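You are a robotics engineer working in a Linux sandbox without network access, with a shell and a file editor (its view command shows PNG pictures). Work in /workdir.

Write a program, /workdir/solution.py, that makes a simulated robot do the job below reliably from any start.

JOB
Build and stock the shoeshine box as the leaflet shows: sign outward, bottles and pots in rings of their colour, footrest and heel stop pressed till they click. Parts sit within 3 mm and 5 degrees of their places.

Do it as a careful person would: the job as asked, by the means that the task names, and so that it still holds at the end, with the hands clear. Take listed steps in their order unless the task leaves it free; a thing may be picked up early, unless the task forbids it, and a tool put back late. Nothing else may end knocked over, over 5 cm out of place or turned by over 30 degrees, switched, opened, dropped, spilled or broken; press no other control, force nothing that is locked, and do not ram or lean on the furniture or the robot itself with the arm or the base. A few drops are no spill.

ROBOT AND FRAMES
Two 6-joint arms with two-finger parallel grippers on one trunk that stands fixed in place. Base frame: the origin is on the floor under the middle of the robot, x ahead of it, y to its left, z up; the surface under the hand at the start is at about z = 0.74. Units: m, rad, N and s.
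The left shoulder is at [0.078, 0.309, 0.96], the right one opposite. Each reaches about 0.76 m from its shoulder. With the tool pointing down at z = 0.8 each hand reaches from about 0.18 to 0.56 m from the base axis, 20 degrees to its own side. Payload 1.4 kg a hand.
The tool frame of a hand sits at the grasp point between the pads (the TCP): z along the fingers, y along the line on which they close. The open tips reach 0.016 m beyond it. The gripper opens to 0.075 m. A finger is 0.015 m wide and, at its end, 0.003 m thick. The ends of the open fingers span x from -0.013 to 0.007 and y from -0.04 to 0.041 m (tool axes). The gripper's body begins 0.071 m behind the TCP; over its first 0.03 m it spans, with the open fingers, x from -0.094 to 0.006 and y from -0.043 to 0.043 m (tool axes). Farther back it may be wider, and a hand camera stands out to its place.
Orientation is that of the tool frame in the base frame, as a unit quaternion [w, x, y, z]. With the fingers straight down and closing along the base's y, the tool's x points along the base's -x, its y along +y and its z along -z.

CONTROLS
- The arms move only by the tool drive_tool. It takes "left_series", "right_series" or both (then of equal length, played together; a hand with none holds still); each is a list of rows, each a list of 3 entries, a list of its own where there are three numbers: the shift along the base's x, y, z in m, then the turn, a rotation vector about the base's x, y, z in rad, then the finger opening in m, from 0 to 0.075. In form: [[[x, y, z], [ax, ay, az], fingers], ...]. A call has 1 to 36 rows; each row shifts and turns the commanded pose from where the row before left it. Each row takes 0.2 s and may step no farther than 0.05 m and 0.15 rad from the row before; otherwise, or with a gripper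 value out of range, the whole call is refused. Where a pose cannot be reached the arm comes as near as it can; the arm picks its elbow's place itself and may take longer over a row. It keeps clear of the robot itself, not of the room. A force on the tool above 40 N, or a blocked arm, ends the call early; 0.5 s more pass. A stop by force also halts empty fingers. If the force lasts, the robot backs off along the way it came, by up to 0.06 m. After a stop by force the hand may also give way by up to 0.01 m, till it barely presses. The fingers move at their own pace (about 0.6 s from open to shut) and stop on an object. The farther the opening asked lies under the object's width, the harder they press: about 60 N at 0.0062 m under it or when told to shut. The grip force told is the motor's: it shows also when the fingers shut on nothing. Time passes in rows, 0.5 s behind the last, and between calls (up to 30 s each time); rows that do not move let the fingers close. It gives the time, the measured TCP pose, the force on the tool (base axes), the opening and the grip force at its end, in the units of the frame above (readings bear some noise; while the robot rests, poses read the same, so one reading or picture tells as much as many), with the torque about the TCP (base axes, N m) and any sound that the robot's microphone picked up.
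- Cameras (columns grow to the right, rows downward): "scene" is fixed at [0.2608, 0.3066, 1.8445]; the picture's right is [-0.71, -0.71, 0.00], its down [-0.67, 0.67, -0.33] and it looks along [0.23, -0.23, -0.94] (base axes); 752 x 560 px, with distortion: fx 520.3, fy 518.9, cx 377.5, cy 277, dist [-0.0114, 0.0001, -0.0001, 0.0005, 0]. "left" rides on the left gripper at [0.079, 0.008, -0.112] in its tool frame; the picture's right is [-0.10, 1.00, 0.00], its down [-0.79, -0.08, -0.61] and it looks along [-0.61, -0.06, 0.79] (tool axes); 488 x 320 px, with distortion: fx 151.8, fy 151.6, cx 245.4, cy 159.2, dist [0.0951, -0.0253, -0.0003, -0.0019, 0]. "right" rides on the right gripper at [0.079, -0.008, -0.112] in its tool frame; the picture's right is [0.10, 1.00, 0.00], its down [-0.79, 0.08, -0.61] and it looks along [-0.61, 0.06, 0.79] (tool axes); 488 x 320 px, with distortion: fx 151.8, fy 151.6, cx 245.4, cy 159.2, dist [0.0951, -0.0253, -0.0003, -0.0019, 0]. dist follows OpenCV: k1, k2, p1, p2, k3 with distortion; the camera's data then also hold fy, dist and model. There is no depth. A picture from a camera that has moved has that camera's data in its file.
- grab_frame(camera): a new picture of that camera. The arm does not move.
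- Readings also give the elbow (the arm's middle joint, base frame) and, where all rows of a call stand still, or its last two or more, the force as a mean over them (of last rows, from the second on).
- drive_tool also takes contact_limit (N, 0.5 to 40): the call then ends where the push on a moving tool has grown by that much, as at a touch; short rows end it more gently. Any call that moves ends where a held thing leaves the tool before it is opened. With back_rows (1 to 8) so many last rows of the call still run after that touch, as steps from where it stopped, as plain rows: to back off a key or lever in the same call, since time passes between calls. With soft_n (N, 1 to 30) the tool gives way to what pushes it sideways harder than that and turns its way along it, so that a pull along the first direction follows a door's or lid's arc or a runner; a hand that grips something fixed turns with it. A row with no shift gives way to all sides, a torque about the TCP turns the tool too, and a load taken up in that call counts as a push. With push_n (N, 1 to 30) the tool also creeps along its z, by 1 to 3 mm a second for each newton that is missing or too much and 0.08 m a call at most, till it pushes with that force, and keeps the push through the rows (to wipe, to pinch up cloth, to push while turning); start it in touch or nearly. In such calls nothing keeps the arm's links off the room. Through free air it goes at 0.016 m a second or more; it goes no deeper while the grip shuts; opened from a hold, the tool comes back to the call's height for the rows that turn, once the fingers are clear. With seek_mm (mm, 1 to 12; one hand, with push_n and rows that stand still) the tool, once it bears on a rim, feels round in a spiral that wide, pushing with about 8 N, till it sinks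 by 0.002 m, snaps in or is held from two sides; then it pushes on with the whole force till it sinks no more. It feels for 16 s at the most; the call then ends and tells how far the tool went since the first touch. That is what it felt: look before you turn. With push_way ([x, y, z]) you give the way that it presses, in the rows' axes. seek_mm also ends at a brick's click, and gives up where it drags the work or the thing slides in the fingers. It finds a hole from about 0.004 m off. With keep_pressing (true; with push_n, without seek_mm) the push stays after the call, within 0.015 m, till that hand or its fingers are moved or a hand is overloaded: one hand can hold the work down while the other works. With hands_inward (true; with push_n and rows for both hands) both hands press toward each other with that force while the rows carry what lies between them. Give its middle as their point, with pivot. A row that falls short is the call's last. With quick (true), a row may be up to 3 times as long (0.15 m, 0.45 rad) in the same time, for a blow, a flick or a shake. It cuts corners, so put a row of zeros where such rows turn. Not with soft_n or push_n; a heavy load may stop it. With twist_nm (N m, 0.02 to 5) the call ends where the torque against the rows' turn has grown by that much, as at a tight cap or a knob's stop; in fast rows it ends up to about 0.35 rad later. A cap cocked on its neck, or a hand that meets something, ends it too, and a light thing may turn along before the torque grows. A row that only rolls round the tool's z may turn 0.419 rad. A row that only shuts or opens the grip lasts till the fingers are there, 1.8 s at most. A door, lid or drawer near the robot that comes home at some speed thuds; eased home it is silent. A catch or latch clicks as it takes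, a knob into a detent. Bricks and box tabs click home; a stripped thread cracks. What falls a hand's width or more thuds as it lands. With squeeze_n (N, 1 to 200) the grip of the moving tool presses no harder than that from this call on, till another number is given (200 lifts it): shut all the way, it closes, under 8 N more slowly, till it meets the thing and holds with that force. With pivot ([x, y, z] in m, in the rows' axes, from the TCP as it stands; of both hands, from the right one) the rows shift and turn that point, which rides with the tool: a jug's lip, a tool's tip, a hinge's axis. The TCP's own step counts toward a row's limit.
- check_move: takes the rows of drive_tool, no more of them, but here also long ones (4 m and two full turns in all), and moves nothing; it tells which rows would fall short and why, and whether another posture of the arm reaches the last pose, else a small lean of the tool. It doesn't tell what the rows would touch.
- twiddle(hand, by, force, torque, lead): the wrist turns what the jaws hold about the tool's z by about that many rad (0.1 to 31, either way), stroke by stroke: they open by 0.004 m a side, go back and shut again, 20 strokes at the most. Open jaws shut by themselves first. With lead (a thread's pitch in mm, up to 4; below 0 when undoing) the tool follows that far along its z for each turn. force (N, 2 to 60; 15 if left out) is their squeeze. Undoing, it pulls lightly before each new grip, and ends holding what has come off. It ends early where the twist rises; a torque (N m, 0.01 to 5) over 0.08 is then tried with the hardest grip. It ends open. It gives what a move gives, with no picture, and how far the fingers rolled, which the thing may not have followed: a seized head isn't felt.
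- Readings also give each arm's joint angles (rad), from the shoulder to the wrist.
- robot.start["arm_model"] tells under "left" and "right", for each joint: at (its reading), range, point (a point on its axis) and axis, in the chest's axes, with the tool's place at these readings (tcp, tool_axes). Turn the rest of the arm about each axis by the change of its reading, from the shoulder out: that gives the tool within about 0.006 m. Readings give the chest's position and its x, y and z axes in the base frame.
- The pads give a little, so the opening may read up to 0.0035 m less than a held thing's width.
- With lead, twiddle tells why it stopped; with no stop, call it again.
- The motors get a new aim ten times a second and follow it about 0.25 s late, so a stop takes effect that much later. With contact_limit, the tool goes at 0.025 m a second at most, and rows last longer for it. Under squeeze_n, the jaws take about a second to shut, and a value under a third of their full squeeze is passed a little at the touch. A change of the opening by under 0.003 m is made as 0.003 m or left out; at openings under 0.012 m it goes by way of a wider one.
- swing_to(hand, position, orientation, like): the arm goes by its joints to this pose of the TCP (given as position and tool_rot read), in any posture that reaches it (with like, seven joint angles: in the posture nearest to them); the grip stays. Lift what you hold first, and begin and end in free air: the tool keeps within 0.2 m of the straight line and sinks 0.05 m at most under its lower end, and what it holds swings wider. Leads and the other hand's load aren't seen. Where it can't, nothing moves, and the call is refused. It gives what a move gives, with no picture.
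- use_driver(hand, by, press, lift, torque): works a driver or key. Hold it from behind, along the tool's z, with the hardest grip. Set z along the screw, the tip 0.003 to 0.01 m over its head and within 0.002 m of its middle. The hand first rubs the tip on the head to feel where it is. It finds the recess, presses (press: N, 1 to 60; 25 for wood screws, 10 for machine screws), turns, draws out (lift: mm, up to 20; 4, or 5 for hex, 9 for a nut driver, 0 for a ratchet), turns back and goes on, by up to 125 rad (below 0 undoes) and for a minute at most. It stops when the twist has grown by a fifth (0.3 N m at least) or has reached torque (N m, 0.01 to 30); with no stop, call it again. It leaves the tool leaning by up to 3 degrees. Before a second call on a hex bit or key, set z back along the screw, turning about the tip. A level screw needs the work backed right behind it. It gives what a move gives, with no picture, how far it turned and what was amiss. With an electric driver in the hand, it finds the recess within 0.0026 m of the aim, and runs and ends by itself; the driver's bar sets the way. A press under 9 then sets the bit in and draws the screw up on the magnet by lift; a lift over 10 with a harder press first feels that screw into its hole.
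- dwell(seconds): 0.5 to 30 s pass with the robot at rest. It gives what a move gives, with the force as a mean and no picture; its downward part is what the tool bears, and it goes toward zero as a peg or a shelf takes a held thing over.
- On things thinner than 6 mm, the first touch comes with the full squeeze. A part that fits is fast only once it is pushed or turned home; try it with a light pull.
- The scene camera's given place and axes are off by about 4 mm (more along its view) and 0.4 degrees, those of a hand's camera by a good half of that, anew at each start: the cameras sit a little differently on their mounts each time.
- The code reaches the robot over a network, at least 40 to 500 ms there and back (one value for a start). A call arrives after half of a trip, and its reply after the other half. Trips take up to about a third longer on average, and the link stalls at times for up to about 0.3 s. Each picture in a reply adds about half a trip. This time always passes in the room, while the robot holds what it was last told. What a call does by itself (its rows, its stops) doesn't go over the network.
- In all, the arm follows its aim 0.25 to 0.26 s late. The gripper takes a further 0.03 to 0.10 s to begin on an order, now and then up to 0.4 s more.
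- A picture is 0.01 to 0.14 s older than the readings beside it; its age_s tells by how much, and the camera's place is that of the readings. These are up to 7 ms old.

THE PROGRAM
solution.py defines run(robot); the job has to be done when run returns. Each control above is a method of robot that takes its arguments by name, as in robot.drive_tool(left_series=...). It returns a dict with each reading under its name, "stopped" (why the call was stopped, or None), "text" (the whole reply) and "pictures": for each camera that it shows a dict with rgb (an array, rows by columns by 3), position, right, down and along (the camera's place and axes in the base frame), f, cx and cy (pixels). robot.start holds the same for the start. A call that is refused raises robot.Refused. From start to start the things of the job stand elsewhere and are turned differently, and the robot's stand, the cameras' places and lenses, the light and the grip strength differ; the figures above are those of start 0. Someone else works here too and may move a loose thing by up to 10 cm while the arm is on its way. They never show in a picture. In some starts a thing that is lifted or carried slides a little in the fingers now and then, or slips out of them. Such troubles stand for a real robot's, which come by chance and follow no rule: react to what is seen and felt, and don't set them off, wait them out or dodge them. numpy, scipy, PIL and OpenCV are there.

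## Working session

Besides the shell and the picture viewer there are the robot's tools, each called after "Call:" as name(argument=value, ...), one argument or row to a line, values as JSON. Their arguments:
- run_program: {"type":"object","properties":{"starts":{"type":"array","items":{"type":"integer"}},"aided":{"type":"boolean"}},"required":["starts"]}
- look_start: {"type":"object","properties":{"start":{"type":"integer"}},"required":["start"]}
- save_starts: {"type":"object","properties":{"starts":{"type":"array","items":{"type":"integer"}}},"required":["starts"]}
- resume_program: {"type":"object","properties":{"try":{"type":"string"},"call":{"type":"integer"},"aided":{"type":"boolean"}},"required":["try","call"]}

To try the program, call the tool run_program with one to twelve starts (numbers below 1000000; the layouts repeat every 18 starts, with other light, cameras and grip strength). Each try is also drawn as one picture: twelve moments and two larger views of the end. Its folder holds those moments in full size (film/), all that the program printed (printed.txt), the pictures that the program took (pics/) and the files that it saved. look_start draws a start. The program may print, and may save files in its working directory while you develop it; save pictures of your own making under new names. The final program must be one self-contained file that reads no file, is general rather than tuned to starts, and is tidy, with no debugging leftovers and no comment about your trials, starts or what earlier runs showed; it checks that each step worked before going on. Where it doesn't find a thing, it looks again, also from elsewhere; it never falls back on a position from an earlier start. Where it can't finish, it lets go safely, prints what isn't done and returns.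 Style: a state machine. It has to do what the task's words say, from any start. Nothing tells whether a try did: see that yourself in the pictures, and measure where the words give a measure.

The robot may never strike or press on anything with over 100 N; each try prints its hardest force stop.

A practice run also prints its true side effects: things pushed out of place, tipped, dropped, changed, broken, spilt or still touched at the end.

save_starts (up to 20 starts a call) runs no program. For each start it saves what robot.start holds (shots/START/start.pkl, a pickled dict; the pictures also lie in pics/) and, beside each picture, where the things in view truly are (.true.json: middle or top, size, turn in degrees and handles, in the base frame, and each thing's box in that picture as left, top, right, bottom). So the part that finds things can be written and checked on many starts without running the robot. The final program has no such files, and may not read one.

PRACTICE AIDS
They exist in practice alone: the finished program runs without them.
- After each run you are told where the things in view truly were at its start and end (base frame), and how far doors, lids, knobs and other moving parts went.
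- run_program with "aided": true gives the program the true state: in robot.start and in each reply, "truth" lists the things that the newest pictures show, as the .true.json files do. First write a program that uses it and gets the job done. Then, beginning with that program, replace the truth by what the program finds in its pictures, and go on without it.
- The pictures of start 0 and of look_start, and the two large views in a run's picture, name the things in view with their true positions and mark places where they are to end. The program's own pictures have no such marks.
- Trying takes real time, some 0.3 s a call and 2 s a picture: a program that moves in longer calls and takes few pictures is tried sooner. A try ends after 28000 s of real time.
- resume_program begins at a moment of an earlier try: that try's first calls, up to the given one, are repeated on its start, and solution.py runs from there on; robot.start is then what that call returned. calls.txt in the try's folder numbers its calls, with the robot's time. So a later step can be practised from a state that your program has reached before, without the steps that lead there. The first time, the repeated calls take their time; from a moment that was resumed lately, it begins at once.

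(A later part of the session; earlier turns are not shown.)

```bash
cd /workdir && ls && ls src dev && wc -l src/* && cat build.sh
```

```text
build.sh
dev
lt.py
mont.py
pics
runs
shots
solution.py
src
start0
v
dev:
a1.py
a2.py
a3.py
a4.py
a5.py
at.py
c0.py
cal.pkl
cal0.py
cal1.py
cal2.py
cal3.py
cams.py
col.py
collect.py
dims.py
drift.py
drift2.py
e2.py
e3.py
e4.py
e5.py
e6.py
e7.py
ed.py
ev.py
f0.py
fin.py
g1.py
g2.py
ih.py
ik.pkl
jm.py
k0.py
lag.pkl
lag.py
lagp.py
lagq.py
lagr.py
lim.py
lim2.py
lo.py
mkw.py
mock.sh
ov.py
p1.py
p2.py
rec.py
resync.py
rv.py
sm.py
sol.py
t.sh
t1.py
t2.py
t3.py
t4.py
t5.py
t6.py
t7.py
tr.py
u.py
v1.py
v2.py
w1.py
w2.py
w3.py
w4.py
w5.py
w6.py
worlds

src:
10_geometry.py
20_shapes.py
30_vision.py
40_belief.py
50_arm.py
55_kinds.py
60_world.py
70_planner.py
80_pilot.py
90_job.py
   148 src/10_geometry.py
   282 src/20_shapes.py
   354 src/30_vision.py
   106 src/40_belief.py
   393 src/50_arm.py
   138 src/55_kinds.py
   392 src/60_world.py
   218 src/70_planner.py
   168 src/80_pilot.py
   500 src/90_job.py
  2699 total
#!/bin/bash
# usage: build.sh [dev tail files]   (no argument: the final program, lines marked #DEV stripped)
cd /workdir
(cat src/*.py; echo "trace = seen = cheat = report = lambda *a: None") > dev/sol.py
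if [ -n "$1" ]; then cat src/*.py "$@" > solution.py; else cat src/*.py | grep -v '#DEV' > solution.py; fi
```

```bash
cd /workdir && cat src/90_job.py
```

```text
# ----------------------------------------------------------------------- state machine

State = enum.Enum("State", "SURVEY ORIENT CHOOSE FIND PREPARE PLAN APPROACH GRASP DRAG CARRY ALIGN "
                           "ENTER LOWER PRESS SET_ASIDE RELEASE CHECK RECOVER REVIEW FINISH END")
FRONT_LABEL = grid(np.linspace(-13, 13, 14), [-84], np.linspace(3, BASE_TOP - 3, 3)) * MM
SEAT_TOLERANCE = np.array([3 * MM, 5 * DEG])
AIM_HEIGHT, ENTERED, PANEL_LEAD, SWAY = 6 * MM, 3 * MM, 9 * MM, 2.6 * MM
WIGGLE = 0.008
CLICK_FORCES = (14, 22, 30, 35, 39)


class Job:
    """The state machine.  Each state is a method that returns the next state."""

    def __init__(self, robot):
        self.world = World(robot)
        self.pilot = Pilot(self.world)
        self.things = self.world.things
        self.frame = self.things["frame"]
        self.placed, self.clicked = {}, set()
        self.tries = collections.Counter()
        self.shunned = {}
        self.step = self.hop = self.thing = self.arm = self.watcher = None
        self.problem = ""

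    def run(self):
        state = State.SURVEY
        while state is not State.END:
            trace("==", state.name, self.thing and self.thing.name) #DEV
            try:
                state = getattr(self, state.name.lower())()
            except (Mishap, self.world.robot.Refused) as mishap:
                self.problem = str(mishap)
                trace("mishap", self.problem) #DEV
                state = State.RECOVER if self._may(60, "recover") else State.END
        undone = ", ".join(step.name for step in self._open_steps())
        print(f"Not done: {undone} ({self.problem})." if undone
              else "The box is built and stocked.")

    def _may(self, most, *what):
        """Counts a try, and tells whether it is within the limit."""
        self.tries[what] += 1
        return self.tries[what] <= most

    def _give_up(self, problem):
        self.problem = problem
        return State.FINISH

    def _open_steps(self):
        return [step for step in STEPS if step not in self.placed]

    def _due_steps(self):
        """The open steps of the leaflet's first unfinished picture."""
        steps = self._open_steps()
        return [step for step in steps if step.number == steps[0].number]

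    def _parts_for(self, step):
        parts = [thing for thing in self.things.values()
                 if thing.kind is self.things[step.name].kind and thing not in self.placed.values()]
        return [part for part in parts if part.known and self._has_entered(step, part)] or parts

    def _seat_of(self, step):
        """Where a part belongs, going by the part that guides it."""
        guide = next((each for each in self.placed if each.name == step.guide), None)
        frame = self.placed[guide].pose @ inverse(guide.seat) if guide else self.frame.pose
        return Spot(frame @ step.seat, step.depth * MM)

    def _misfit(self, step, part):
        """How far a part is off its seat, as a share of what is allowed."""
        twist = twist_between(part.pose, part.nearest(self._seat_of(step).pose))
        return (norm(twist.reshape(2, 3)) / SEAT_TOLERANCE).max()

    def _has_entered(self, step, part):
        seat, corners = self._seat_of(step), part.shape.corners
        offsets = apply(part.pose, corners) - apply(part.nearest(seat.pose), corners)
        return norm(offsets[:, :2]).max() < 15 * MM and offsets[:, 2].max() < seat.depth - 2 * MM

    def _target(self):
        return self._seat_of(self.step) if self.hop.final else self.hop.spot

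    def _goal(self):
        return self.thing.nearest(self._target().pose)

    def _tool_over(self, height):
        """The tool pose that holds the part this high over its goal."""
        return shifted(self._goal(), height * EZ) @ inverse(self.thing.local)

    def _height(self, points=None):
        """How far the highest of these points of the part still has to go down."""
        points = self.thing.shape.corners if points is None else points
        return (apply(self.thing.pose, points) - apply(self._goal(), points))[:, 2].max()

    def _all_in_sight(self):
        """Looks for lost things in the views at hand, and tells whether none stays lost."""
        return all([self.world.find_again(thing) for thing in self.world.known() if thing.lost])

    def _begin(self, hop):
        self.hop, self.thing, self.arm = hop, hop.thing, hop.arm
        shunned = self.shunned.setdefault(hop.thing, np.zeros((2, len(hop.thing.kind.grasps))))
        shunned[hop.choice] += 1
        trace("hop", hop.arm.side, hop.final, hop.cost, hop.thing.name, hop.tool[:3, 3] / MM, np.arctan2(-hop.tool[2, 0], -hop.tool[2, 2]) / DEG) #DEV
        return State.APPROACH

    def survey(self):
        """Looks over the table with both hands and finds everything on it."""
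        self.world.forget()
        self.pilot.park(self.world.arms[0])
        for arm in reversed(self.world.arms):
            list(self.pilot.look_around(arm, 6 * self.tries["survey",]))
        self.world.look()
        missing = self.world.find_all()
        trace("survey", missing, self.world.agreement()) #DEV
        if self._may(2, "survey") and (missing or self.world.agreement() < 0.9):
            return State.SURVEY
        return self._give_up("the frame was not found") if "frame" in missing else State.ORIENT

    def orient(self):
        """Looks for the FRONT label on the frame's near side."""
        frame, world = self.frame, self.world
        if frame.pose[:3, 1] @ (frame.middle - world.arms[0].stand.pose[:3, 3]) < 0:
            world.turn_round(frame)
        label, outward = apply(frame.pose, FRONT_LABEL).mean(axis=0), -frame.pose[:3, 1]
        self.pilot.watch(world.arms, frame, FRONT_LABEL,
                         lambda eyes: (eyes - label) @ outward / norm(eyes - label) ** 2.5)
        share = world.evidence(frame, FRONT_LABEL, -EY, "label")[0]
        trace("label", share) #DEV
        if share < 0.1:
            world.turn_round(frame)
        cheat(self) #DEV
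        return State.CHOOSE

    def choose(self):
        """Goes on with the leaflet, once all that this takes is in sight."""
        if not self._open_steps():
            return State.REVIEW
        if not self._may(14, "choose", len(self.placed)):
            return State.FINISH
        found = all(part.known for step in self._due_steps() for part in self._parts_for(step))
        return State.PREPARE if found and self.frame.known and self._all_in_sight() else State.FIND

    def find(self):
        """Looks for what is missing, from one place after the other."""
        needed = [self.frame] + [part for step in self._due_steps()
                                 for part in self._parts_for(step)]
        wanted = [thing for thing in self.things.values()
                  if thing.lost or not thing.known and thing in needed]
        arms = sorted(self.world.arms, key=lambda arm: arm is not self.arm)
        views = itertools.chain(map(self.world.look, [*arms, None]), *[
            self.pilot.look_around(arm, 5 * self.tries["search",]) for arm in arms])
        for _ in views:
            wanted = [thing for thing in wanted if not self.world.find_again(thing)]
            if not wanted:
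                return State.CHOOSE
        self.problem = f"the {wanted[0].name} was not found"
        for thing in wanted:
            self.world.write_off(thing)
        in_vain = any(thing in needed for thing in wanted) and not self._may(2, "search")
        return State.FINISH if in_vain else State.CHOOSE

    def prepare(self):
        """Brings the frame within reach, and clears away parts that the box would hem in."""
        world, frame, steps = self.world, self.frame, self._open_steps()
        spot = better_place(world, frame, steps)
        hop = spot and plan_hop(world, frame, spot, self.shunned.get(frame, 0))
        if hop and hop.final and self._may(4, "drag"):
            return self._begin(dataclasses.replace(hop, final=False))
        for step in steps[len(self._due_steps()):]:
            part = self.things[step.name]
            coming = [(self.things[each.name].shape.solids, self._seat_of(each).pose)
                      for each in steps if each.number < step.number]
            if (part.known and norm(part.middle - frame.middle) < 0.25
                    and gets_hemmed_in(world, part, coming)):
                hop = plan_hop(world, part, self._seat_of(step), self.shunned.get(part, 0), coming)
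                if hop and self._may(3, "clear", part):
                    return self._begin(hop)
        return State.PLAN

    def plan(self):
        """Picks part, arm and grasp, and if need be a place to set the part down on the way."""
        for self.step in self._due_steps():
            hops = [plan_hop(self.world, part, self._seat_of(self.step), self.shunned.get(part, 0))
                    for part in self._parts_for(self.step)]
            if any(hops):
                return self._begin(min(filter(None, hops), key=lambda hop: hop.cost))
        self.problem = f"the {self.step.name} is out of reach"
        for part in self._parts_for(self.step):
            self.world.write_off(part)
        return State.CHOOSE if self._may(2, "reach", self.step) else State.FINISH

    def approach(self):
        """Brings the open hand over the part, looks again, and lowers it round the part."""
        arm, thing, planned = self.arm, self.thing, self.thing.pose
        rise = max(thing.top - self.hop.grip[2, 3], 0) + 40 * MM
        arm.opening = min(arm.opening, self.hop.opening)
        self.pilot.travel(arm, arm.raised(arm.solve(self.hop.grip)[None], [rise])[0])
        arm.set_fingers(self.hop.opening)
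        if not self.world.confirm(arm, thing) or not self._all_in_sight():
            return State.FIND
        if norm(twist_between(planned, thing.pose) * (1, 1, 1, 0.05, 0.05, 0.05)) > 10 * MM:
            return State.CHOOSE
        grip = arm.solve(self.hop.grip)
        way = arm.raised(np.tile(grip, (9, 1)), np.r_[np.linspace(rise - 5 * MM, 10 * MM, 8), 0])
        self.pilot.make_room(arm, way)
        arm.follow(np.vstack([way[0], paced(arm, way[:-1], SINKING_SPEED),
                              paced(arm, way[-2:], SINKING_SPEED / 2)]))
        return State.GRASP

    def grasp(self):
        """Closes the fingers on the part and makes sure that they hold it."""
        arm, thing = self.arm, self.thing
        for _ in range(3):
            self.world.look(arm)
            goal = self.hop.grip
            off = twist_between(arm.pose, goal)
            trace("grasp off", off[:3] / MM, off[3:] / DEG) #DEV
            if thing.lost or norm(off[:3]) > 12 * MM:
                raise Mishap(f"the {thing.name} is not between the fingers")
            if norm(off[:3]) < 2 * MM or not arm.adjust(goal, goal[:3, 3], tolerances(1.2, 1.5)):
                break
        arm.set_fingers(0)
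        trace("gap", arm.gap / MM, self.hop.width / MM) #DEV
        if not arm.holds(self.hop.width):
            arm.set_fingers(self.hop.opening)
            raise Mishap(f"the fingers missed the {thing.name}")
        self.world.take(arm, thing, self.hop.tool, self.hop.lean)
        arm.clicked, self.watcher = False, None
        return State.DRAG if thing is self.frame else State.CARRY

    def drag(self):
        """Slides the frame over the table, aiming farther by what the soft arm falls short."""
        beyond = np.zeros(6)
        for _ in range(4):
            self.pilot.glide(self.arm, nudged(self._tool_over(0), beyond), 0.025, free=False)
            self.world.look(self.arm)
            lack = twist_between(self.arm.pose, self._tool_over(0)) * (1, 1, 0, 0, 0, 1)
            trace("note drag", lack[:2] / MM, lack[5] / DEG) #DEV
            if norm(tolerances(4, 2) @ lack) < 1:
                break
            beyond = np.clip(beyond + 0.8 * lack, *np.outer((-1, 1), np.repeat((0.025, 0.1), 3)))
        return State.RELEASE

    def carry(self):
        """Carries the part to just over its target, unless it is in its seat already."""
        arm, thing, target = self.arm, self.thing, self._target()
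        first = self._may(1, "carry", self.hop)
        if first and self.hop.final and self._has_entered(self.step, thing):
            if not self.step.clicks:
                self.pilot.glide(arm, self._tool_over(6 * MM), 0.03, free=False)
                self._look_at_work()
            return State.LOWER
        cost, symmetry = holding(arm, target, Relief(self.world, thing))
        trace("carry cost", cost) #DEV
        if cost == np.inf or self.tries["carry", self.hop] > 4:
            return State.SET_ASIDE
        tool = shifted(target.pose, (target.depth + HOVER) * EZ) @ symmetry @ inverse(thing.local)
        self.watcher, thing.hints = None, [target.pose]
        self.pilot.travel(arm, np.clip(arm.solve(tool), JOINT_LOW, JOINT_HIGH))
        self._look_at_work()
        return State.ALIGN if self.hop.final else State.LOWER

    def _second_look(self, arms, points):
        """Has a hand look at points of the part from another side than the last view did."""
        target = apply(self.thing.pose, points).mean(axis=0)
        ray = unit(target - self.world.views[-1].pose[:3, 3])
        return self.pilot.watch(arms, self.thing, points, lambda eyes: norm(
            np.cross(unit(target - eyes), ray)) / (norm(target - eyes) + self.thing.shape.radius))

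    def _look_at_work(self):
        if not self.arm.holds(self.hop.width):
            raise Mishap(f"the {self.thing.name} has left the fingers")
        for arm in filter(None, (self.watcher, self.arm)):
            self.world.look(arm)

    def _steer(self, aim, foot, weights, free):
        """Corrects the hand by sight till a point of the part is where the aim puts it."""
        arm = self.arm
        for _ in range(5 if free else 2):
            point = self.thing.pose @ pose(foot)
            off = twist_between(point, aim() @ inverse(arm.pose) @ point)
            trace("align" if free else "straighten", off[:3] / MM, off[3:] / DEG, norm(weights @ off), report(self)) #DEV
            if norm(off[:3]) > 30 * MM:
                raise Mishap(f"the {self.thing.name} is far off its way")
            if norm(weights @ off) < 1.7 or not arm.adjust(aim(), point[:3, 3], weights, free):
                break
            self._look_at_work()

    def _feet(self):
        """The points of the part that go in one after the other.  A panel goes in end by end."""
        if "panel" not in self.thing.name:
            return [np.zeros(3)]
        eye = (inverse(self.thing.pose) @ self.arm.camera.pose)[:3, 3]
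        near = np.sign(eye[0]) * self.thing.shape.corners[:, 0].max() * EX
        return [near, -near]

    def _over_rim(self, foot):
        """The tool pose from which a nod sets a foot on the rim, each try a little elsewhere."""
        count, lean = self.tries["landing", self.hop], 0.0
        shift = 0.8 * MM * np.sqrt(count) * rot(2.4 * count * EZ)[1]
        shift[2] = self._target().depth - MM
        if foot.any():
            shift[0], lean = -3 * MM * np.sign(foot[0]), PANEL_LEAD / (2 * foot[0])
        landing = self._goal() @ pose(foot + shift) @ turned(EY, lean) @ pose(-foot)
        return self.arm.lifted(landing @ inverse(self.thing.local), AIM_HEIGHT,
                               apply(self.thing.local, foot)[0])

    def _weights(self, shifts, sweep):
        """Tolerances along the part's axes, and for how far a turn may sweep its far end."""
        length = np.ptp(self.thing.shape.corners[:, 0]) / MM
        yaw = 20 if self.thing.kind.folds == ROUND else min(sweep / length / DEG, sweep)
        return tolerances(shifts, (0.9, 0.8, yaw)) @ both(self.thing.pose[:3, :3].T)

    def align(self):
        """Lines the part up with its seat, just over the rim."""
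        arm, thing, foot = self.arm, self.thing, self._feet()[0]
        if self.frame.lost:
            self.problem = "the box has moved"
            return State.SET_ASIDE
        if not self.watcher and (thing.kind.folds < ROUND or self.tries["landing", self.hop]):
            helper, corners = self.pilot.other(arm), thing.shape.corners
            if self._second_look([helper], corners[corners[:, 2] < thing.shape.middle[2]]):
                self.watcher = helper
        weights = (self._weights((0.8, 0.6, 2), 2) if foot.any()
                   else self._weights((0.55, 0.55, 2.5), 1.2))
        self._steer(lambda: self._over_rim(foot), foot,
                    weights @ arm.after_nod(apply(thing.pose, foot)[0]), free=True)
        return State.ENTER

    def _sunk(self, points=None):
        """How far all these points of the part have passed the rim."""
        return self._target().depth - self._height(points)

    def _feel_in(self, foot):
        """Feels an end of a panel into its slot.  The second end follows as the panel levels."""
        arm, thing, point = self.arm, self.thing, apply(self.thing.local, foot)[0]
        if self._sunk(-foot) > ENTERED:
            back = -1.5 * MM * unit(foot)
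            goal = self._goal() @ pose(back + (self._target().depth - 9 * MM) * EZ)
            early = thing.pose @ pose((inverse(thing.pose) @ goal)[0, 3] * EX)
            way = [place @ inverse(thing.local) for place in (early, goal)]
        else:
            way = [arm.lifted(arm.pose, self._sunk(foot) + rise, point) for rise in (MM, -7 * MM)]
        swayed = thing.pose @ pose(-foot) @ turned(EZ, SWAY / (2 * foot[0])) @ pose(foot)
        arm.feel_way(*way, [arm.step(swayed @ inverse(thing.local), apply(thing.pose, foot)[0],
                                     self._weights((1, 0.4, 0.7), 8))])
        self.world.jolt(arm)
        self._look_at_work()
        trace("entered", self._sunk(foot) / MM, self._sunk(-foot) / MM, report(self)) #DEV
        return self._sunk(foot) > ENTERED

    def enter(self):
        """Lets the part down a little way into its seat, or else lifts it off again."""
        feet = self._feet()
        if len(feet) == 1:
            self.arm.nod(self._sunk() - 9 * MM, self.thing.local[:3, 3])
            self._look_at_work()
            trace("entered", self._sunk() / MM, report(self)) #DEV
        else:
            for foot in feet:
                if not (self._feel_in(foot) or self._feel_in(foot)):
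                    break
        if self._sunk() > min(ENTERED, self._target().depth / 2):
            return State.LOWER
        if not self._may(12, "landing", self.hop):
            self.problem = f"the {self.thing.name} would not go in"
            return State.SET_ASIDE
        rise = AIM_HEIGHT + 1.4 * max(0, *map(self._sunk, feet))
        self.pilot.glide(self.arm, shifted(self.arm.pose, rise * EZ), 0.03, free=False)
        self.world.jolt(self.arm)
        self._look_at_work()
        return State.ALIGN

    def lower(self):
        """Slides the part down by a stage, having set it straight."""
        arm, origin, point = self.arm, np.zeros(3), self.thing.local[:3, 3]
        height, stall = self._height(origin), ("stall", self.hop, self.tries["carry", self.hop])
        last = height < 8 * MM
        play = 3 if not self.hop.final else 0.8 if last else 1.5
        self._steer(lambda: arm.lifted(self._tool_over(height * (not last)), height * last, point),
                    origin, self._weights((play, play, 3), 3), free=False)
        if last:
            arm.nod(-max(self._height(), 0) - (3 + 4 * self.tries[stall]) * MM, point)
        elif self.tries[stall] % 2:
            arm.feel_way(arm.pose, self._tool_over(height - 8 * MM), WIGGLE * WRIST)
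        else:
            self.pilot.glide(arm, self._tool_over(max(height - 40 * MM, 3 * MM)), 0.04, free=False)
        self._look_at_work()
        trace("seated", self._height() / MM, report(self)) #DEV
        if not last and height - self._height(origin) > 2.5 * MM:
            return State.LOWER
        if last and self.hop.final and self.step.clicks:
            return State.PRESS
        if self._height() < (2 if self.hop.final else 3.5) * MM:
            return State.RELEASE
        if not self._may(3, *stall):
            self.problem = f"the {self.thing.name} jams"
            return State.RELEASE if self._height(origin) < 6 * MM else State.CARRY
        self.world.jolt(arm)
        self._look_at_work()
        return State.LOWER

    def press(self):
        """Presses harder and harder till the part clicks."""
        arm, point = self.arm, self.thing.middle
        for force in CLICK_FORCES:
            if not arm.clicked and force < arm.strength(point):
                arm.press(force, point)
                trace("press", force, arm.clicked, self._height() / MM) #DEV
        return State.RELEASE

    def set_aside(self):
        """Picks a free place for a part that cannot go on as it is held."""
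        relief = Relief(self.world, self.thing)
        options = [(holding(self.arm, spot, relief)[0], spot)
                   for spot in free_spots(self.world, self.thing.kind, relief)]
        cost, spot = min(options, key=lambda option: option[0], default=(np.inf, None))
        if cost == np.inf or not self._may(8, "set aside", self.thing):
            return self._give_up(f"there is no place to set the {self.thing.name} down")
        self.hop = dataclasses.replace(self.hop, spot=spot, final=False)
        return State.CARRY

    def release(self):
        """Lets go and draws the hand straight up."""
        arm, thing, goal = self.arm, self.thing, self._goal()
        if self.hop.final and arm.clicked:
            self.clicked.add(self.step)
        arm.set_fingers(widest_opening(arm, Relief(self.world, thing)), rows=3)
        self.world.leave(arm, self.frame if self.hop.final else self.world.ground)
        if not self.hop.final:
            self.world.pin(thing, goal, tolerances((100, 100, 0.1), (0.05, 0.05, 100)))
        rise = max(thing.top - arm.pose[2, 3], 0) + 35 * MM
        way = arm.raised(np.tile(arm.posture, (8, 1)), np.linspace(0, rise, 8))
        arm.follow(paced(arm, way, SINKING_SPEED))
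        self.world.confirm(arm, thing)
        return State.CHECK if self.hop.final else State.CHOOSE

    def check(self):
        """Sees whether the part sits where it belongs."""
        step, thing = self.step, self.thing
        limit = 0.8 + 0.15 * self.tries["refit", step]
        fit = self.world.views[-1].fits[thing]
        if not (fit and fit.sure) or self._misfit(step, thing) > limit:
            self._second_look(self.world.arms, thing.shape.skin)
        off = twist_between(thing.pose, self._goal()) #DEV
        trace("check", off[:3] / MM, off[3:] / DEG, report(self)) #DEV
        misfit = np.inf if thing.lost else self._misfit(step, thing)
        if misfit > 1.1 or misfit > limit and plan_hop(self.world, thing, self._seat_of(step)):
            self.tries["refit", step] += 1
            self.problem = f"the {thing.name} does not sit right"
        elif step.clicks and step not in self.clicked:
            self.problem = f"the {thing.name} has not clicked"
        else:
            self.world.pin(thing, self._goal(), tolerances((1, 1, 0.4), 1))
            self.placed[step], thing.seated = thing, True
        return State.CHOOSE

    def recover(self):
        """Takes stock after something unforeseen."""
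        arm = self.arm
        self.world.wait(1.5)
        if arm and arm.held:
            if arm.clicked or arm.opening > 0 or arm.held is self.frame:
                return State.RELEASE
            arm.set_fingers(0)
            if arm.holds(self.hop.width):
                return State.CARRY
            self.world.lose(arm)
        return State.CHOOSE if self.frame.known else State.SURVEY

    def review(self):
        """Looks the finished box over with both hands, and reopens steps whose part is gone."""
        if not self._may(2, "review"):
            return State.FINISH
        deck, views = self.things["deck"], []
        for arm in self.world.arms:
            self.pilot.park(self.pilot.other(arm))
            views.append(self.pilot.watch([arm], deck, deck.shape.skin, lambda eyes: (
                eyes - deck.middle)[:, 2] / (0.2 + norm(eyes - deck.middle)) ** 2))
        for step, part in list(self.placed.items()):
            fits = [fit for view in views if view and (fit := view.fits[part]) and fit.shown > 0.5]
            if fits and not any(fit.good or fit.fill > 0.15 for fit in fits):
                trace("note gone", part.name) #DEV
                self.problem = f"the {part.name} has come out of place"
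                self.world.write_off(self.placed.pop(step))
        return State.CHOOSE if self._open_steps() else State.FINISH

    def finish(self):
        """Lets down what is still held, and takes both hands clear."""
        for arm in self.world.arms:
            if arm.held:
                self.pilot.let_down(arm)
                self.world.leave(arm, self.world.ground)
        for arm in sorted(self.world.arms, key=lambda arm: -arm.pose[2, 3]):
            self.pilot.park(arm)
        return State.END


def run(robot):
    Job(robot).run()
```

```bash
cd /workdir && cat src/50_arm.py
```

```text
# -------------------------------------------------------------------------------- arms

# The joints are swing, shoulder, elbow, wrist pitch, wrist tilt and roll.  With all at zero
# the upper arm stands upright, the forearm points ahead and the fingers point down.
JOINT_AXES = np.array([EZ, EY, EY, EY, EX, EZ])
LINK_ENDS = np.array([(20, 0, 0), (0, 0, 264), (245, 0, 60), (0, 0, -74), (0, 0, 0),
                      (-44, 0, -166.4)]) * MM
JOINT_LOW = np.array([-2.0, -1.4, -1.13, -3.0, -1.25, -1.99])
JOINT_HIGH = np.array([2.0, 1.9, 1.35, -0.10, 1.25, 1.99])
STIFFNESS = np.array([80.0, 80.0, 80.0, 10.0, 10.0, 10.0])
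# How far the command has to lead a joint to beat its friction, and how much more per m of lever.
FRICTION_LEAD = np.array([8.5, 6.0, 8.5, 19.5, 16.5, 15.5]) * 1e-3
LOAD_LEAD = np.array([0, 63, 31, 30, 0, 0]) * 1e-3
LEAD_DOUBT = np.array([1.3, 2.0, 2.5, 3.8, 2.0, 2.0]) * 1e-3
SHOULDER, WRIST = np.eye(6)[1], np.eye(6)[3:5]
# For each joint: zero error, sag, gear error, and a rest that varies with posture.
USUAL_ERRORS = np.outer([0, 1, 0, 0], [0, -1, 0, -4, -6, 0]) * DEG
ERROR_SPREADS = np.array([[2.0] * 6, [0, 1, 1.5, 3, 3, 0], [0.2] * 6, [0.12] * 6]) * DEG
USUAL_LEAN, STAND_DOUBT = turned(EY, -0.8 * DEG), spread((8, 2.5, 2.5), (0.2, 0.4, 0))
FINGERS_DOWN = pose(turn=np.diag([-1.0, 1.0, -1.0]))
FULL_OPENING = 0.075
ROW_TIME, ROW_DIGITS = 0.2, 4


class Mishap(Exception):
    """Something did not go as planned."""


def cuboid(xs, ys, zs):
    return Solid(grid(xs, ys, zs) * MM)


def drum(radius, start, end):
    start, end = np.array(start, float), np.array(end, float)
    ring = compass(12) @ np.linalg.svd([end - start])[2][::-1] * radius
    return Solid(np.r_[start + ring, end + ring] * MM)


def finger_solids(sign):
    """Slabs between cross sections, each given as (z, least x, thickness)."""
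    sections = [(16, -6, 3), (0, -16, 4.5), (-20, -34, 10), (-40, -57, 18), (-56, -95, 25),
                (-68, -97, 26)]
    corners = [np.array([(x, 0, z), (x, sign * thick, z), (-6, sign * thick, z),
                         (6, sign * 0.8 * thick, z), (6, 0, z)]) for z, x, thick in sections]
    return [Solid(np.r_[a, b] * MM) for a, b in zip(corners, corners[1:])]


def hand_pose(place, yaw=0.0, pitch=0.0):
    """Fingers down, then pitched away from the hand's camera and swung about the vertical."""
    return pose(place) @ turned(EZ, yaw) @ turned(EY, -pitch) @ FINGERS_DOWN


class Chain:
    """The kinematics of one arm on its stand."""

    def __init__(self, stand):
        self.stand = stand

    def frames(self, angles):
        """The frames of the six links and of the tool, for any array of postures."""
        angles = np.asarray(angles)
        frames = np.tile(np.eye(4), (*angles.shape[:-1], 7, 1, 1))
        turns = rot((angles[..., None] * JOINT_AXES).reshape(-1, 3)).reshape(*angles.shape, 3, 3)
        turn, place = self.stand.local[:3, :3], self.stand.local[:3, 3]
        for joint, end in enumerate(LINK_ENDS):
            turn = turn @ turns[..., joint, :, :]
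            frames[..., joint, :3, :3], frames[..., joint, :3, 3] = turn, place
            place = place + turn @ end
        frames[..., 6, :3, :3], frames[..., 6, :3, 3] = turn @ FINGERS_DOWN[:3, :3], place
        return frames

    def tool(self, angles):
        return self.frames(angles)[..., 6, :, :]

    def rates(self, angles, point):
        """How each joint shifts a point that rides on the tool, and how it turns the tool."""
        frames = self.frames(angles)[..., :6, :, :]
        axes = (frames[..., :3, :3] @ JOINT_AXES[..., None])[..., 0]
        levers = np.asarray(point)[..., None, :] - frames[..., :3, 3]
        return np.swapaxes(np.concatenate([np.cross(axes, levers), axes], -1), -1, -2)

    def solve(self, poses):
        """The postures for tool poses.  Out of reach, the elbow comes out past its limit."""
        poses = inverse(self.stand.local) @ poses
        turn = poses[..., :3, :3] @ FINGERS_DOWN[:3, :3]
        wrist = poses[..., :3, 3] - turn @ LINK_ENDS[5]
        swing = np.arctan2(wrist[..., 1], wrist[..., 0])
        cos, sin = np.cos(swing)[..., None], np.sin(swing)[..., None]
        ahead = cos * turn[..., 0, :] + sin * turn[..., 1, :]
        aside = cos * turn[..., 1, :] - sin * turn[..., 0, :]
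        pitch = np.arctan2(ahead[..., 2], turn[..., 2, 2])
        out = norm(wrist[..., :2]) - LINK_ENDS[0, 0] - LINK_ENDS[3, 2] * np.sin(pitch)
        up = wrist[..., 2] - LINK_ENDS[3, 2] * np.cos(pitch)
        upper, fore = norm(LINK_ENDS[1:3])
        bend = np.arccos(np.clip((out ** 2 + up ** 2 - upper ** 2 - fore ** 2)
                                 / (2 * upper * fore), -1, 1))
        shoulder = np.arctan2(out, up) - np.arctan2(fore * np.sin(bend),
                                                    upper + fore * np.cos(bend))
        elbow = bend - np.arctan2(LINK_ENDS[2, 0], LINK_ENDS[2, 2])
        return np.stack([swing, shoulder, elbow, pitch - shoulder - elbow,
                         -np.arcsin(np.clip(aside[..., 2], -1, 1)),
                         np.arctan2(aside[..., 0], aside[..., 1])], -1)

    def raised(self, angles, heights):
        """The postures with the tool higher up, pitched as little as reach demands."""
        tools = shifted(self.tool(angles), np.outer(heights, EZ))
        sideways = np.c_[-np.sin(angles[:, 0]), np.cos(angles[:, 0]), np.zeros(len(angles))]
        pitches = np.arange(-40, 71) * DEG
        tools = np.repeat(tools[:, None], len(pitches), axis=1)
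        turns = rot((-pitches[:, None] * sideways[:, None]).reshape(-1, 3))
        tools[..., :3, :3] = turns.reshape(len(angles), -1, 3, 3) @ tools[..., :3, :3]
        options = self.solve(tools)
        lacking = np.maximum(0, np.minimum(0.03, self.leeway(angles))[:, None] - 1e-6
                             - self.leeway(options))
        best = options[np.arange(len(angles)), np.argmin(30 * lacking + abs(pitches), axis=1)]
        return np.clip(best, JOINT_LOW, JOINT_HIGH)

    @staticmethod
    def leeway(angles):
        return np.minimum(angles - JOINT_LOW, JOINT_HIGH - angles).min(axis=-1)


class Limb(Chain):
    """The bulk of one arm."""

    def __init__(self, stand, sign):
        super().__init__(stand)
        self.sign = sign
        self.link_solids = {
            1: [cuboid((-42, 42), (-50, 50), (-45, 305))],
            2: [drum(42, (-30, 0, 20), (275, 0, 65))],
            3: [drum(31, (35, 0, -74), (97, 0, -74)), cuboid((-30, 75), (-32, 32), (-45, 25))]}
        self.palm = [cuboid((-93, 6), (-51, 51), (-78, -67)),
                     cuboid((-93, 0), (-40, 40), (-106, -78)),
                     drum(32, (-44, 0, -100), (-44, 0, -197))]
        self.camera_mount = [drum(5, (-15, 0, -128), (79, sign * 8, -128)),
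                             drum(18, (83, sign * 8 - 15, -127), (83, sign * 8 + 15, -127))]
        self.fingers = {side: finger_solids(side) for side in (-1, 1)}
        skins = {side: skin(solids, 8 * MM) for side, solids in self.fingers.items()}
        skins[0] = skin(self.palm + self.camera_mount, 10 * MM)
        self.hand_skin = np.vstack(list(skins.values()))
        self.hand_sides = np.repeat(list(skins), [len(points) for points in skins.values()])
        self.link_skins = {link: skin(self.link_solids[link], 25 * MM) for link in (2, 3)}

    def points(self, angles, gap):
        """Points that cover the hand and the forearm, for each posture."""
        frames = self.frames(angles).astype(np.float32)
        hand = self.hand_skin + np.outer(self.hand_sides * gap / 2, EY)
        return np.concatenate([apply(frames[..., link, :, :], points.astype(np.float32))
                               for link, points in {6: hand, **self.link_skins}.items()], -2)

    def self_clearance(self, angles):
        """How far the hand's camera stays from the middle lines of its own arm."""
        frames = self.frames(angles)
        camera = apply(frames[..., 6, :, :], self.camera_mount[1].middle[None])
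        starts, links = frames[..., 1:3, :3, 3], np.diff(frames[..., 1:4, :3, 3], axis=-2)
        share = np.clip(dot(camera - starts, links) / dot(links, links), 0, 1)
        return norm(camera - starts - links * share[..., None]).min(axis=-1)


class Arm(Limb):
    """Drives one arm and learns how it differs from its readings and its commands."""

    def __init__(self, robot, side, ground):
        sign = 1 if side == "left" else -1
        foot = pose(np.round(robot.start["chest position"], 3) + (0.06, sign * 0.3, 0))
        super().__init__(Node(ground, foot @ USUAL_LEAN, STAND_DOUBT), sign)
        self.as_read = Chain(Node(ground, foot, spread(0, 0)))
        self.robot, self.side, self.belief = robot, side, ground.belief
        self.errors = USUAL_ERRORS.copy()
        self.slot = self.belief.enrol(self, np.diag(ERROR_SPREADS.ravel() ** 2))
        # For each joint: how the band of commands in which friction holds it is shifted, widened.
        self.band = np.zeros((6, 2))
        self.band_doubt = np.eye(2) * LEAD_DOUBT[:, None, None] ** 2
        self.held = None
        self.clicked = False
        self.reply = robot.start
        self.opening = self.gap
        self.command = self._read_tool()
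        self.angles = self.as_read.solve(self.command)
        self.pose = self.command
        self.camera = Node(self, camera_pose(robot.start["pictures"][side]), spread(2.5, 0.25))

    @property
    def gap(self):
        return float(np.clip(self.reply[self.side + "_finger_gap"], 0, FULL_OPENING))

    @property
    def posture(self):
        return self.angles + self._offsets(self.angles + self.errors[0])

    def _read_tool(self):
        w, x, y, z = self.reply[self.side + "_tool_rot"]
        return pose(self.reply[self.side + "_position"],
                    Rotation.from_quat([x, y, z, w]).as_matrix())

    def _levers(self, angles):
        """The gripper's lever arm about each joint."""
        middle = apply(self.tool(angles), np.array([(-0.04, 0, -0.11)]))[..., 0, :]
        return self.rates(angles, middle)[..., 2, :]

    def _features(self, angles):
        return np.stack(np.broadcast_arrays(1.0, self._levers(angles), angles, 1.0), -2)

    def _offsets(self, angles):
        return (self._features(angles) * self.errors).sum(axis=-2)

    def correct(self, step):
        self.errors += step.reshape(self.errors.shape)
        self.pose = self.tool(self.posture)

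    def jacobian(self, point):
        rates = self.rates(self.posture, point)
        own = np.hstack([rates * feature for feature in self._features(self.posture)])
        return self.stand.jacobian(point) + self.belief.rows(self, own)

    def _read_angles(self):
        """The posture that agrees best with the readings of tool, elbow and joints."""
        chain = self.as_read
        angles = chain.solve(self._read_tool())
        elbow, tip = chain.frames(angles)[[2, 6], :3, 3]
        motors = np.delete(self.reply[self.side + "_joint angles"], 2)
        motors = (motors - np.pi / 2 * np.array([0, 0, 1, 1, 1, 0])) * (
            -self.sign, 1, 1, 1, self.sign, self.sign)
        slopes = np.r_[chain.rates(angles, tip),
                       chain.rates(angles, elbow)[:3] * (1, 1, 0, 0, 0, 0), np.eye(6)]
        misses = np.r_[np.zeros(6), self.reply[self.side + "_elbow"] - elbow, motors - angles]
        weights = np.repeat([8, 1, 4, 1, 1], 3)
        return angles + np.linalg.lstsq(slopes * weights[:, None], misses * weights)[0]

    def note(self, reply):
        """Takes in new readings."""
        self.reply = reply
        angles = self._read_angles()
        keep = np.ones_like(self.errors)
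        keep[-1] = np.exp(-norm(angles - self.angles) / 0.6 - 0.03)
        self.angles = angles
        self.belief.loosen(self, np.diag(((1 - keep ** 2) * ERROR_SPREADS ** 2).ravel()),
                           keep.ravel())
        self.correct(self.errors * (keep - 1))

    def bodies(self, with_camera=True):
        frames = self.frames(self.posture)
        return ([(solids, frames[link]) for link, solids in self.link_solids.items()]
                + [(self.palm + self.camera_mount * with_camera, self.pose)]
                + [(solids, self.pose @ pose(side * self.gap / 2 * EY))
                   for side, solids in self.fingers.items()])

    def _lead(self, angles, force, point=None):
        """How far the command has to lie ahead of the joints to exert this upward force."""
        point = self.tool(angles)[..., :3, 3] if point is None else point
        return self.rates(angles, point)[..., 2, :] * force / STIFFNESS

    def _neutral(self, angles):
        """The command under which the joints rest where they are."""
        weight = self.held.kind.weight if self.held else 0.0
        return angles + self.band[:, 0] + self._lead(angles, weight + SHOULDER)

    def _send(self, commands, openings=None, **options):
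        """Plays postures as rows, at least one row for each."""
        rows = []
        openings = np.broadcast_to(self.opening if openings is None else openings, len(commands))
        for goal, opening in zip(self.as_read.tool(commands), openings):
            twist = twist_between(self.command, goal)
            count = int(max(norm(twist[:3]) / 0.049, norm(twist[3:]) / 0.148)) + 1
            row = np.round(twist / count, ROW_DIGITS)
            rows += [[*row.reshape(2, 3).tolist(), float(opening)]] * count
            self.command, self.opening = nudged(self.command, count * row), opening
        for first in range(0, len(rows), 36):
            series = {self.side + "_series": rows[first:first + 36]}
            self.note(self.robot.drive_tool(**series, **options))
            self.clicked |= any(word in str(self.reply.get("heard")) for word in ("click", "snap"))
            if self.reply["stopped"]:
                self.command = self._read_tool()
                raise Mishap(self.reply["stopped"])
            if "out of reach" in self.reply["text"]:
                self._reset_command()
                raise Mishap(f"the {self.side} arm fell short")

    def _reset_command(self):
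        """Makes the commanded pose known again, by sending the arm to where it is."""
        self.command = self._read_tool()
        position, orientation, like = (list(self.reply[f"{self.side}_{name}"])
                                       for name in ("position", "tool_rot", "joint angles"))
        self.note(self.robot.swing_to(hand=self.side, position=position, orientation=orientation,
                                      like=like))

    def _jitter(self):
        """The covariance of where the joints stop, around where they were sent."""
        inverse_rates = np.linalg.pinv(self.rates(self.angles, self.pose[:3, 3]), 1e-3)
        return inverse_rates @ spread(0.35, 0.08) @ inverse_rates.T + np.diag(0.8 * LEAD_DOUBT) ** 2

    def _learn_band(self, lag, ways, travel):
        keep = np.exp(-(norm(travel) + 0.1) / np.array([1.0, 12.0]))
        lag = lag + self.band[:, 0] * (1 - keep[0])
        self.band *= keep
        self.band_doubt *= np.outer(keep, keep)
        self.band_doubt += np.diag(1 - keep ** 2) * LEAD_DOUBT[:, None, None] ** 2
        jitter = np.diag(self._jitter())
        lag = lag + 0.7 * np.sqrt(jitter) * ways * (ways * travel < 0.3 * ways * (travel + lag))
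        slopes = np.c_[abs(ways), ways]
        cross = dot(self.band_doubt, slopes[:, None])
        gain = cross / (dot(cross, slopes) + jitter)[:, None]
        self.band_doubt -= gain[:, :, None] * cross[:, None]
        self.band += gain * np.clip(lag, -0.015, 0.015)[:, None]

    def _drive(self, path, free):
        """Goes through these readings, leading each joint by what its friction takes."""
        start = self.angles
        steps = np.diff(path, axis=0, prepend=[start])
        ways = np.sign(steps) * (abs(steps) > 1e-4)
        leads = ways * (FRICTION_LEAD + LOAD_LEAD * abs(self._levers(path)) + self.band[:, 1])
        rest = self._neutral(path[-1])
        self._send(np.vstack([self._neutral(start) + 0.7 * leads[0], self._neutral(path) + leads,
                              *[rest + leads[-1]] * 3, rest]))
        if free:
            self._learn_band(path[-1] - self.angles, ways[-1], self.angles - start)

    def follow(self, postures, free=True):
        self._drive(postures - self._offsets(postures), free)

    def step(self, goal, point, weights):
        """A small step toward a true pose, with only those joints that are worth it."""
        rates = weights @ self.rates(self.posture, point)
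        error, jitter = rates @ (self.solve(goal) - self.posture), self._jitter()
        options = []
        for used in itertools.product((0, 1), repeat=6):
            part = rates * used
            step = np.linalg.lstsq(part, error)[0]
            cost = norm(error - part @ step) ** 2 + 0.5 * np.trace(part @ jitter @ part.T)
            options.append((cost + 0.15 * sum(used), step))
        return min(options, key=lambda option: option[0])[1]

    def adjust(self, goal, point, weights, free=True):
        step = self.step(goal, point, weights)
        path = np.linspace(self.angles, self.angles + step, int(abs(step).max() / 0.012) + 2)
        if step.any():
            self._drive(path[1:], free)
        return step.any()

    def _shoulder_turn(self, angles, rise, point):
        return SHOULDER * rise / self.rates(angles, apply(self.tool(angles), point)[0])[2, 1]

    def lifted(self, tool, rise, point):
        """The tool pose from which a nod brings the tool down to the given one."""
        angles = self.solve(tool)
        return self.tool(angles + self._shoulder_turn(angles, rise, point))

    def after_nod(self, point):
        """Turns an error of pose into what is left of it after a nod to the right height."""
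        nod = self.rates(self.posture, point)[:, 1]
        result = np.eye(6)
        result[:, 2] = -nod / nod[2]
        return result

    def nod(self, rise, point):
        """Raises or lowers a point on the tool by the shoulder alone, which keeps its aim best."""
        goal = self.angles + self._shoulder_turn(self.posture, rise, point)
        self._drive(np.linspace(self.angles, goal, int(abs(rise) / (5 * MM)) + 2)[1:], False)

    def feel_way(self, early, goal, sways):
        """Goes slowly past one pose to another, swaying ever wider so as to find an opening."""
        share = np.linspace(0, 1, 31)[1:, None]
        early, goal = self.solve(np.array([early, goal]))
        waves = (1 + share) * np.sin(np.pi * share * (5, 7)[:len(sways)])
        self._drive(self.angles + np.sqrt(share) * (early - self.posture) + share * (goal - early)
                    + waves @ sways, False)

    def strength(self, point):
        """The hardest press through a point that does not wind the wrist up too far."""
        return 0.4 / abs(self._lead(self.posture, 1.0, point)).max()

    def press(self, force, point):
        """Presses down through a point for a moment."""
        forces = np.r_[np.arange(4, force, 4), [force] * 3, np.arange(force, 0, -6), 0]
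        self._send(self._neutral(self.angles)
                   + np.outer(-forces, self._lead(self.posture, 1.0, point)))

    def line(self, goal, speed):
        """The postures along a straight way to a true tool pose, one for each row."""
        twist = twist_between(self.pose, goal)
        count = int(max(norm(twist[:3]), 0.15 * norm(twist[3:])) / (0.2 * speed)) + 1
        return self.solve(np.array([nudged(self.pose, twist * (i + 1) / count)
                                    for i in range(count)]))

    def set_fingers(self, opening, rows=1, **options):
        openings = np.linspace(self.gap, opening, rows + 1)[1:]
        self._send([self._neutral(self.angles)] * rows, openings, **options)

    def holds(self, width):
        return abs(self.gap - width) < min(5 * MM, 0.7 * width)
```

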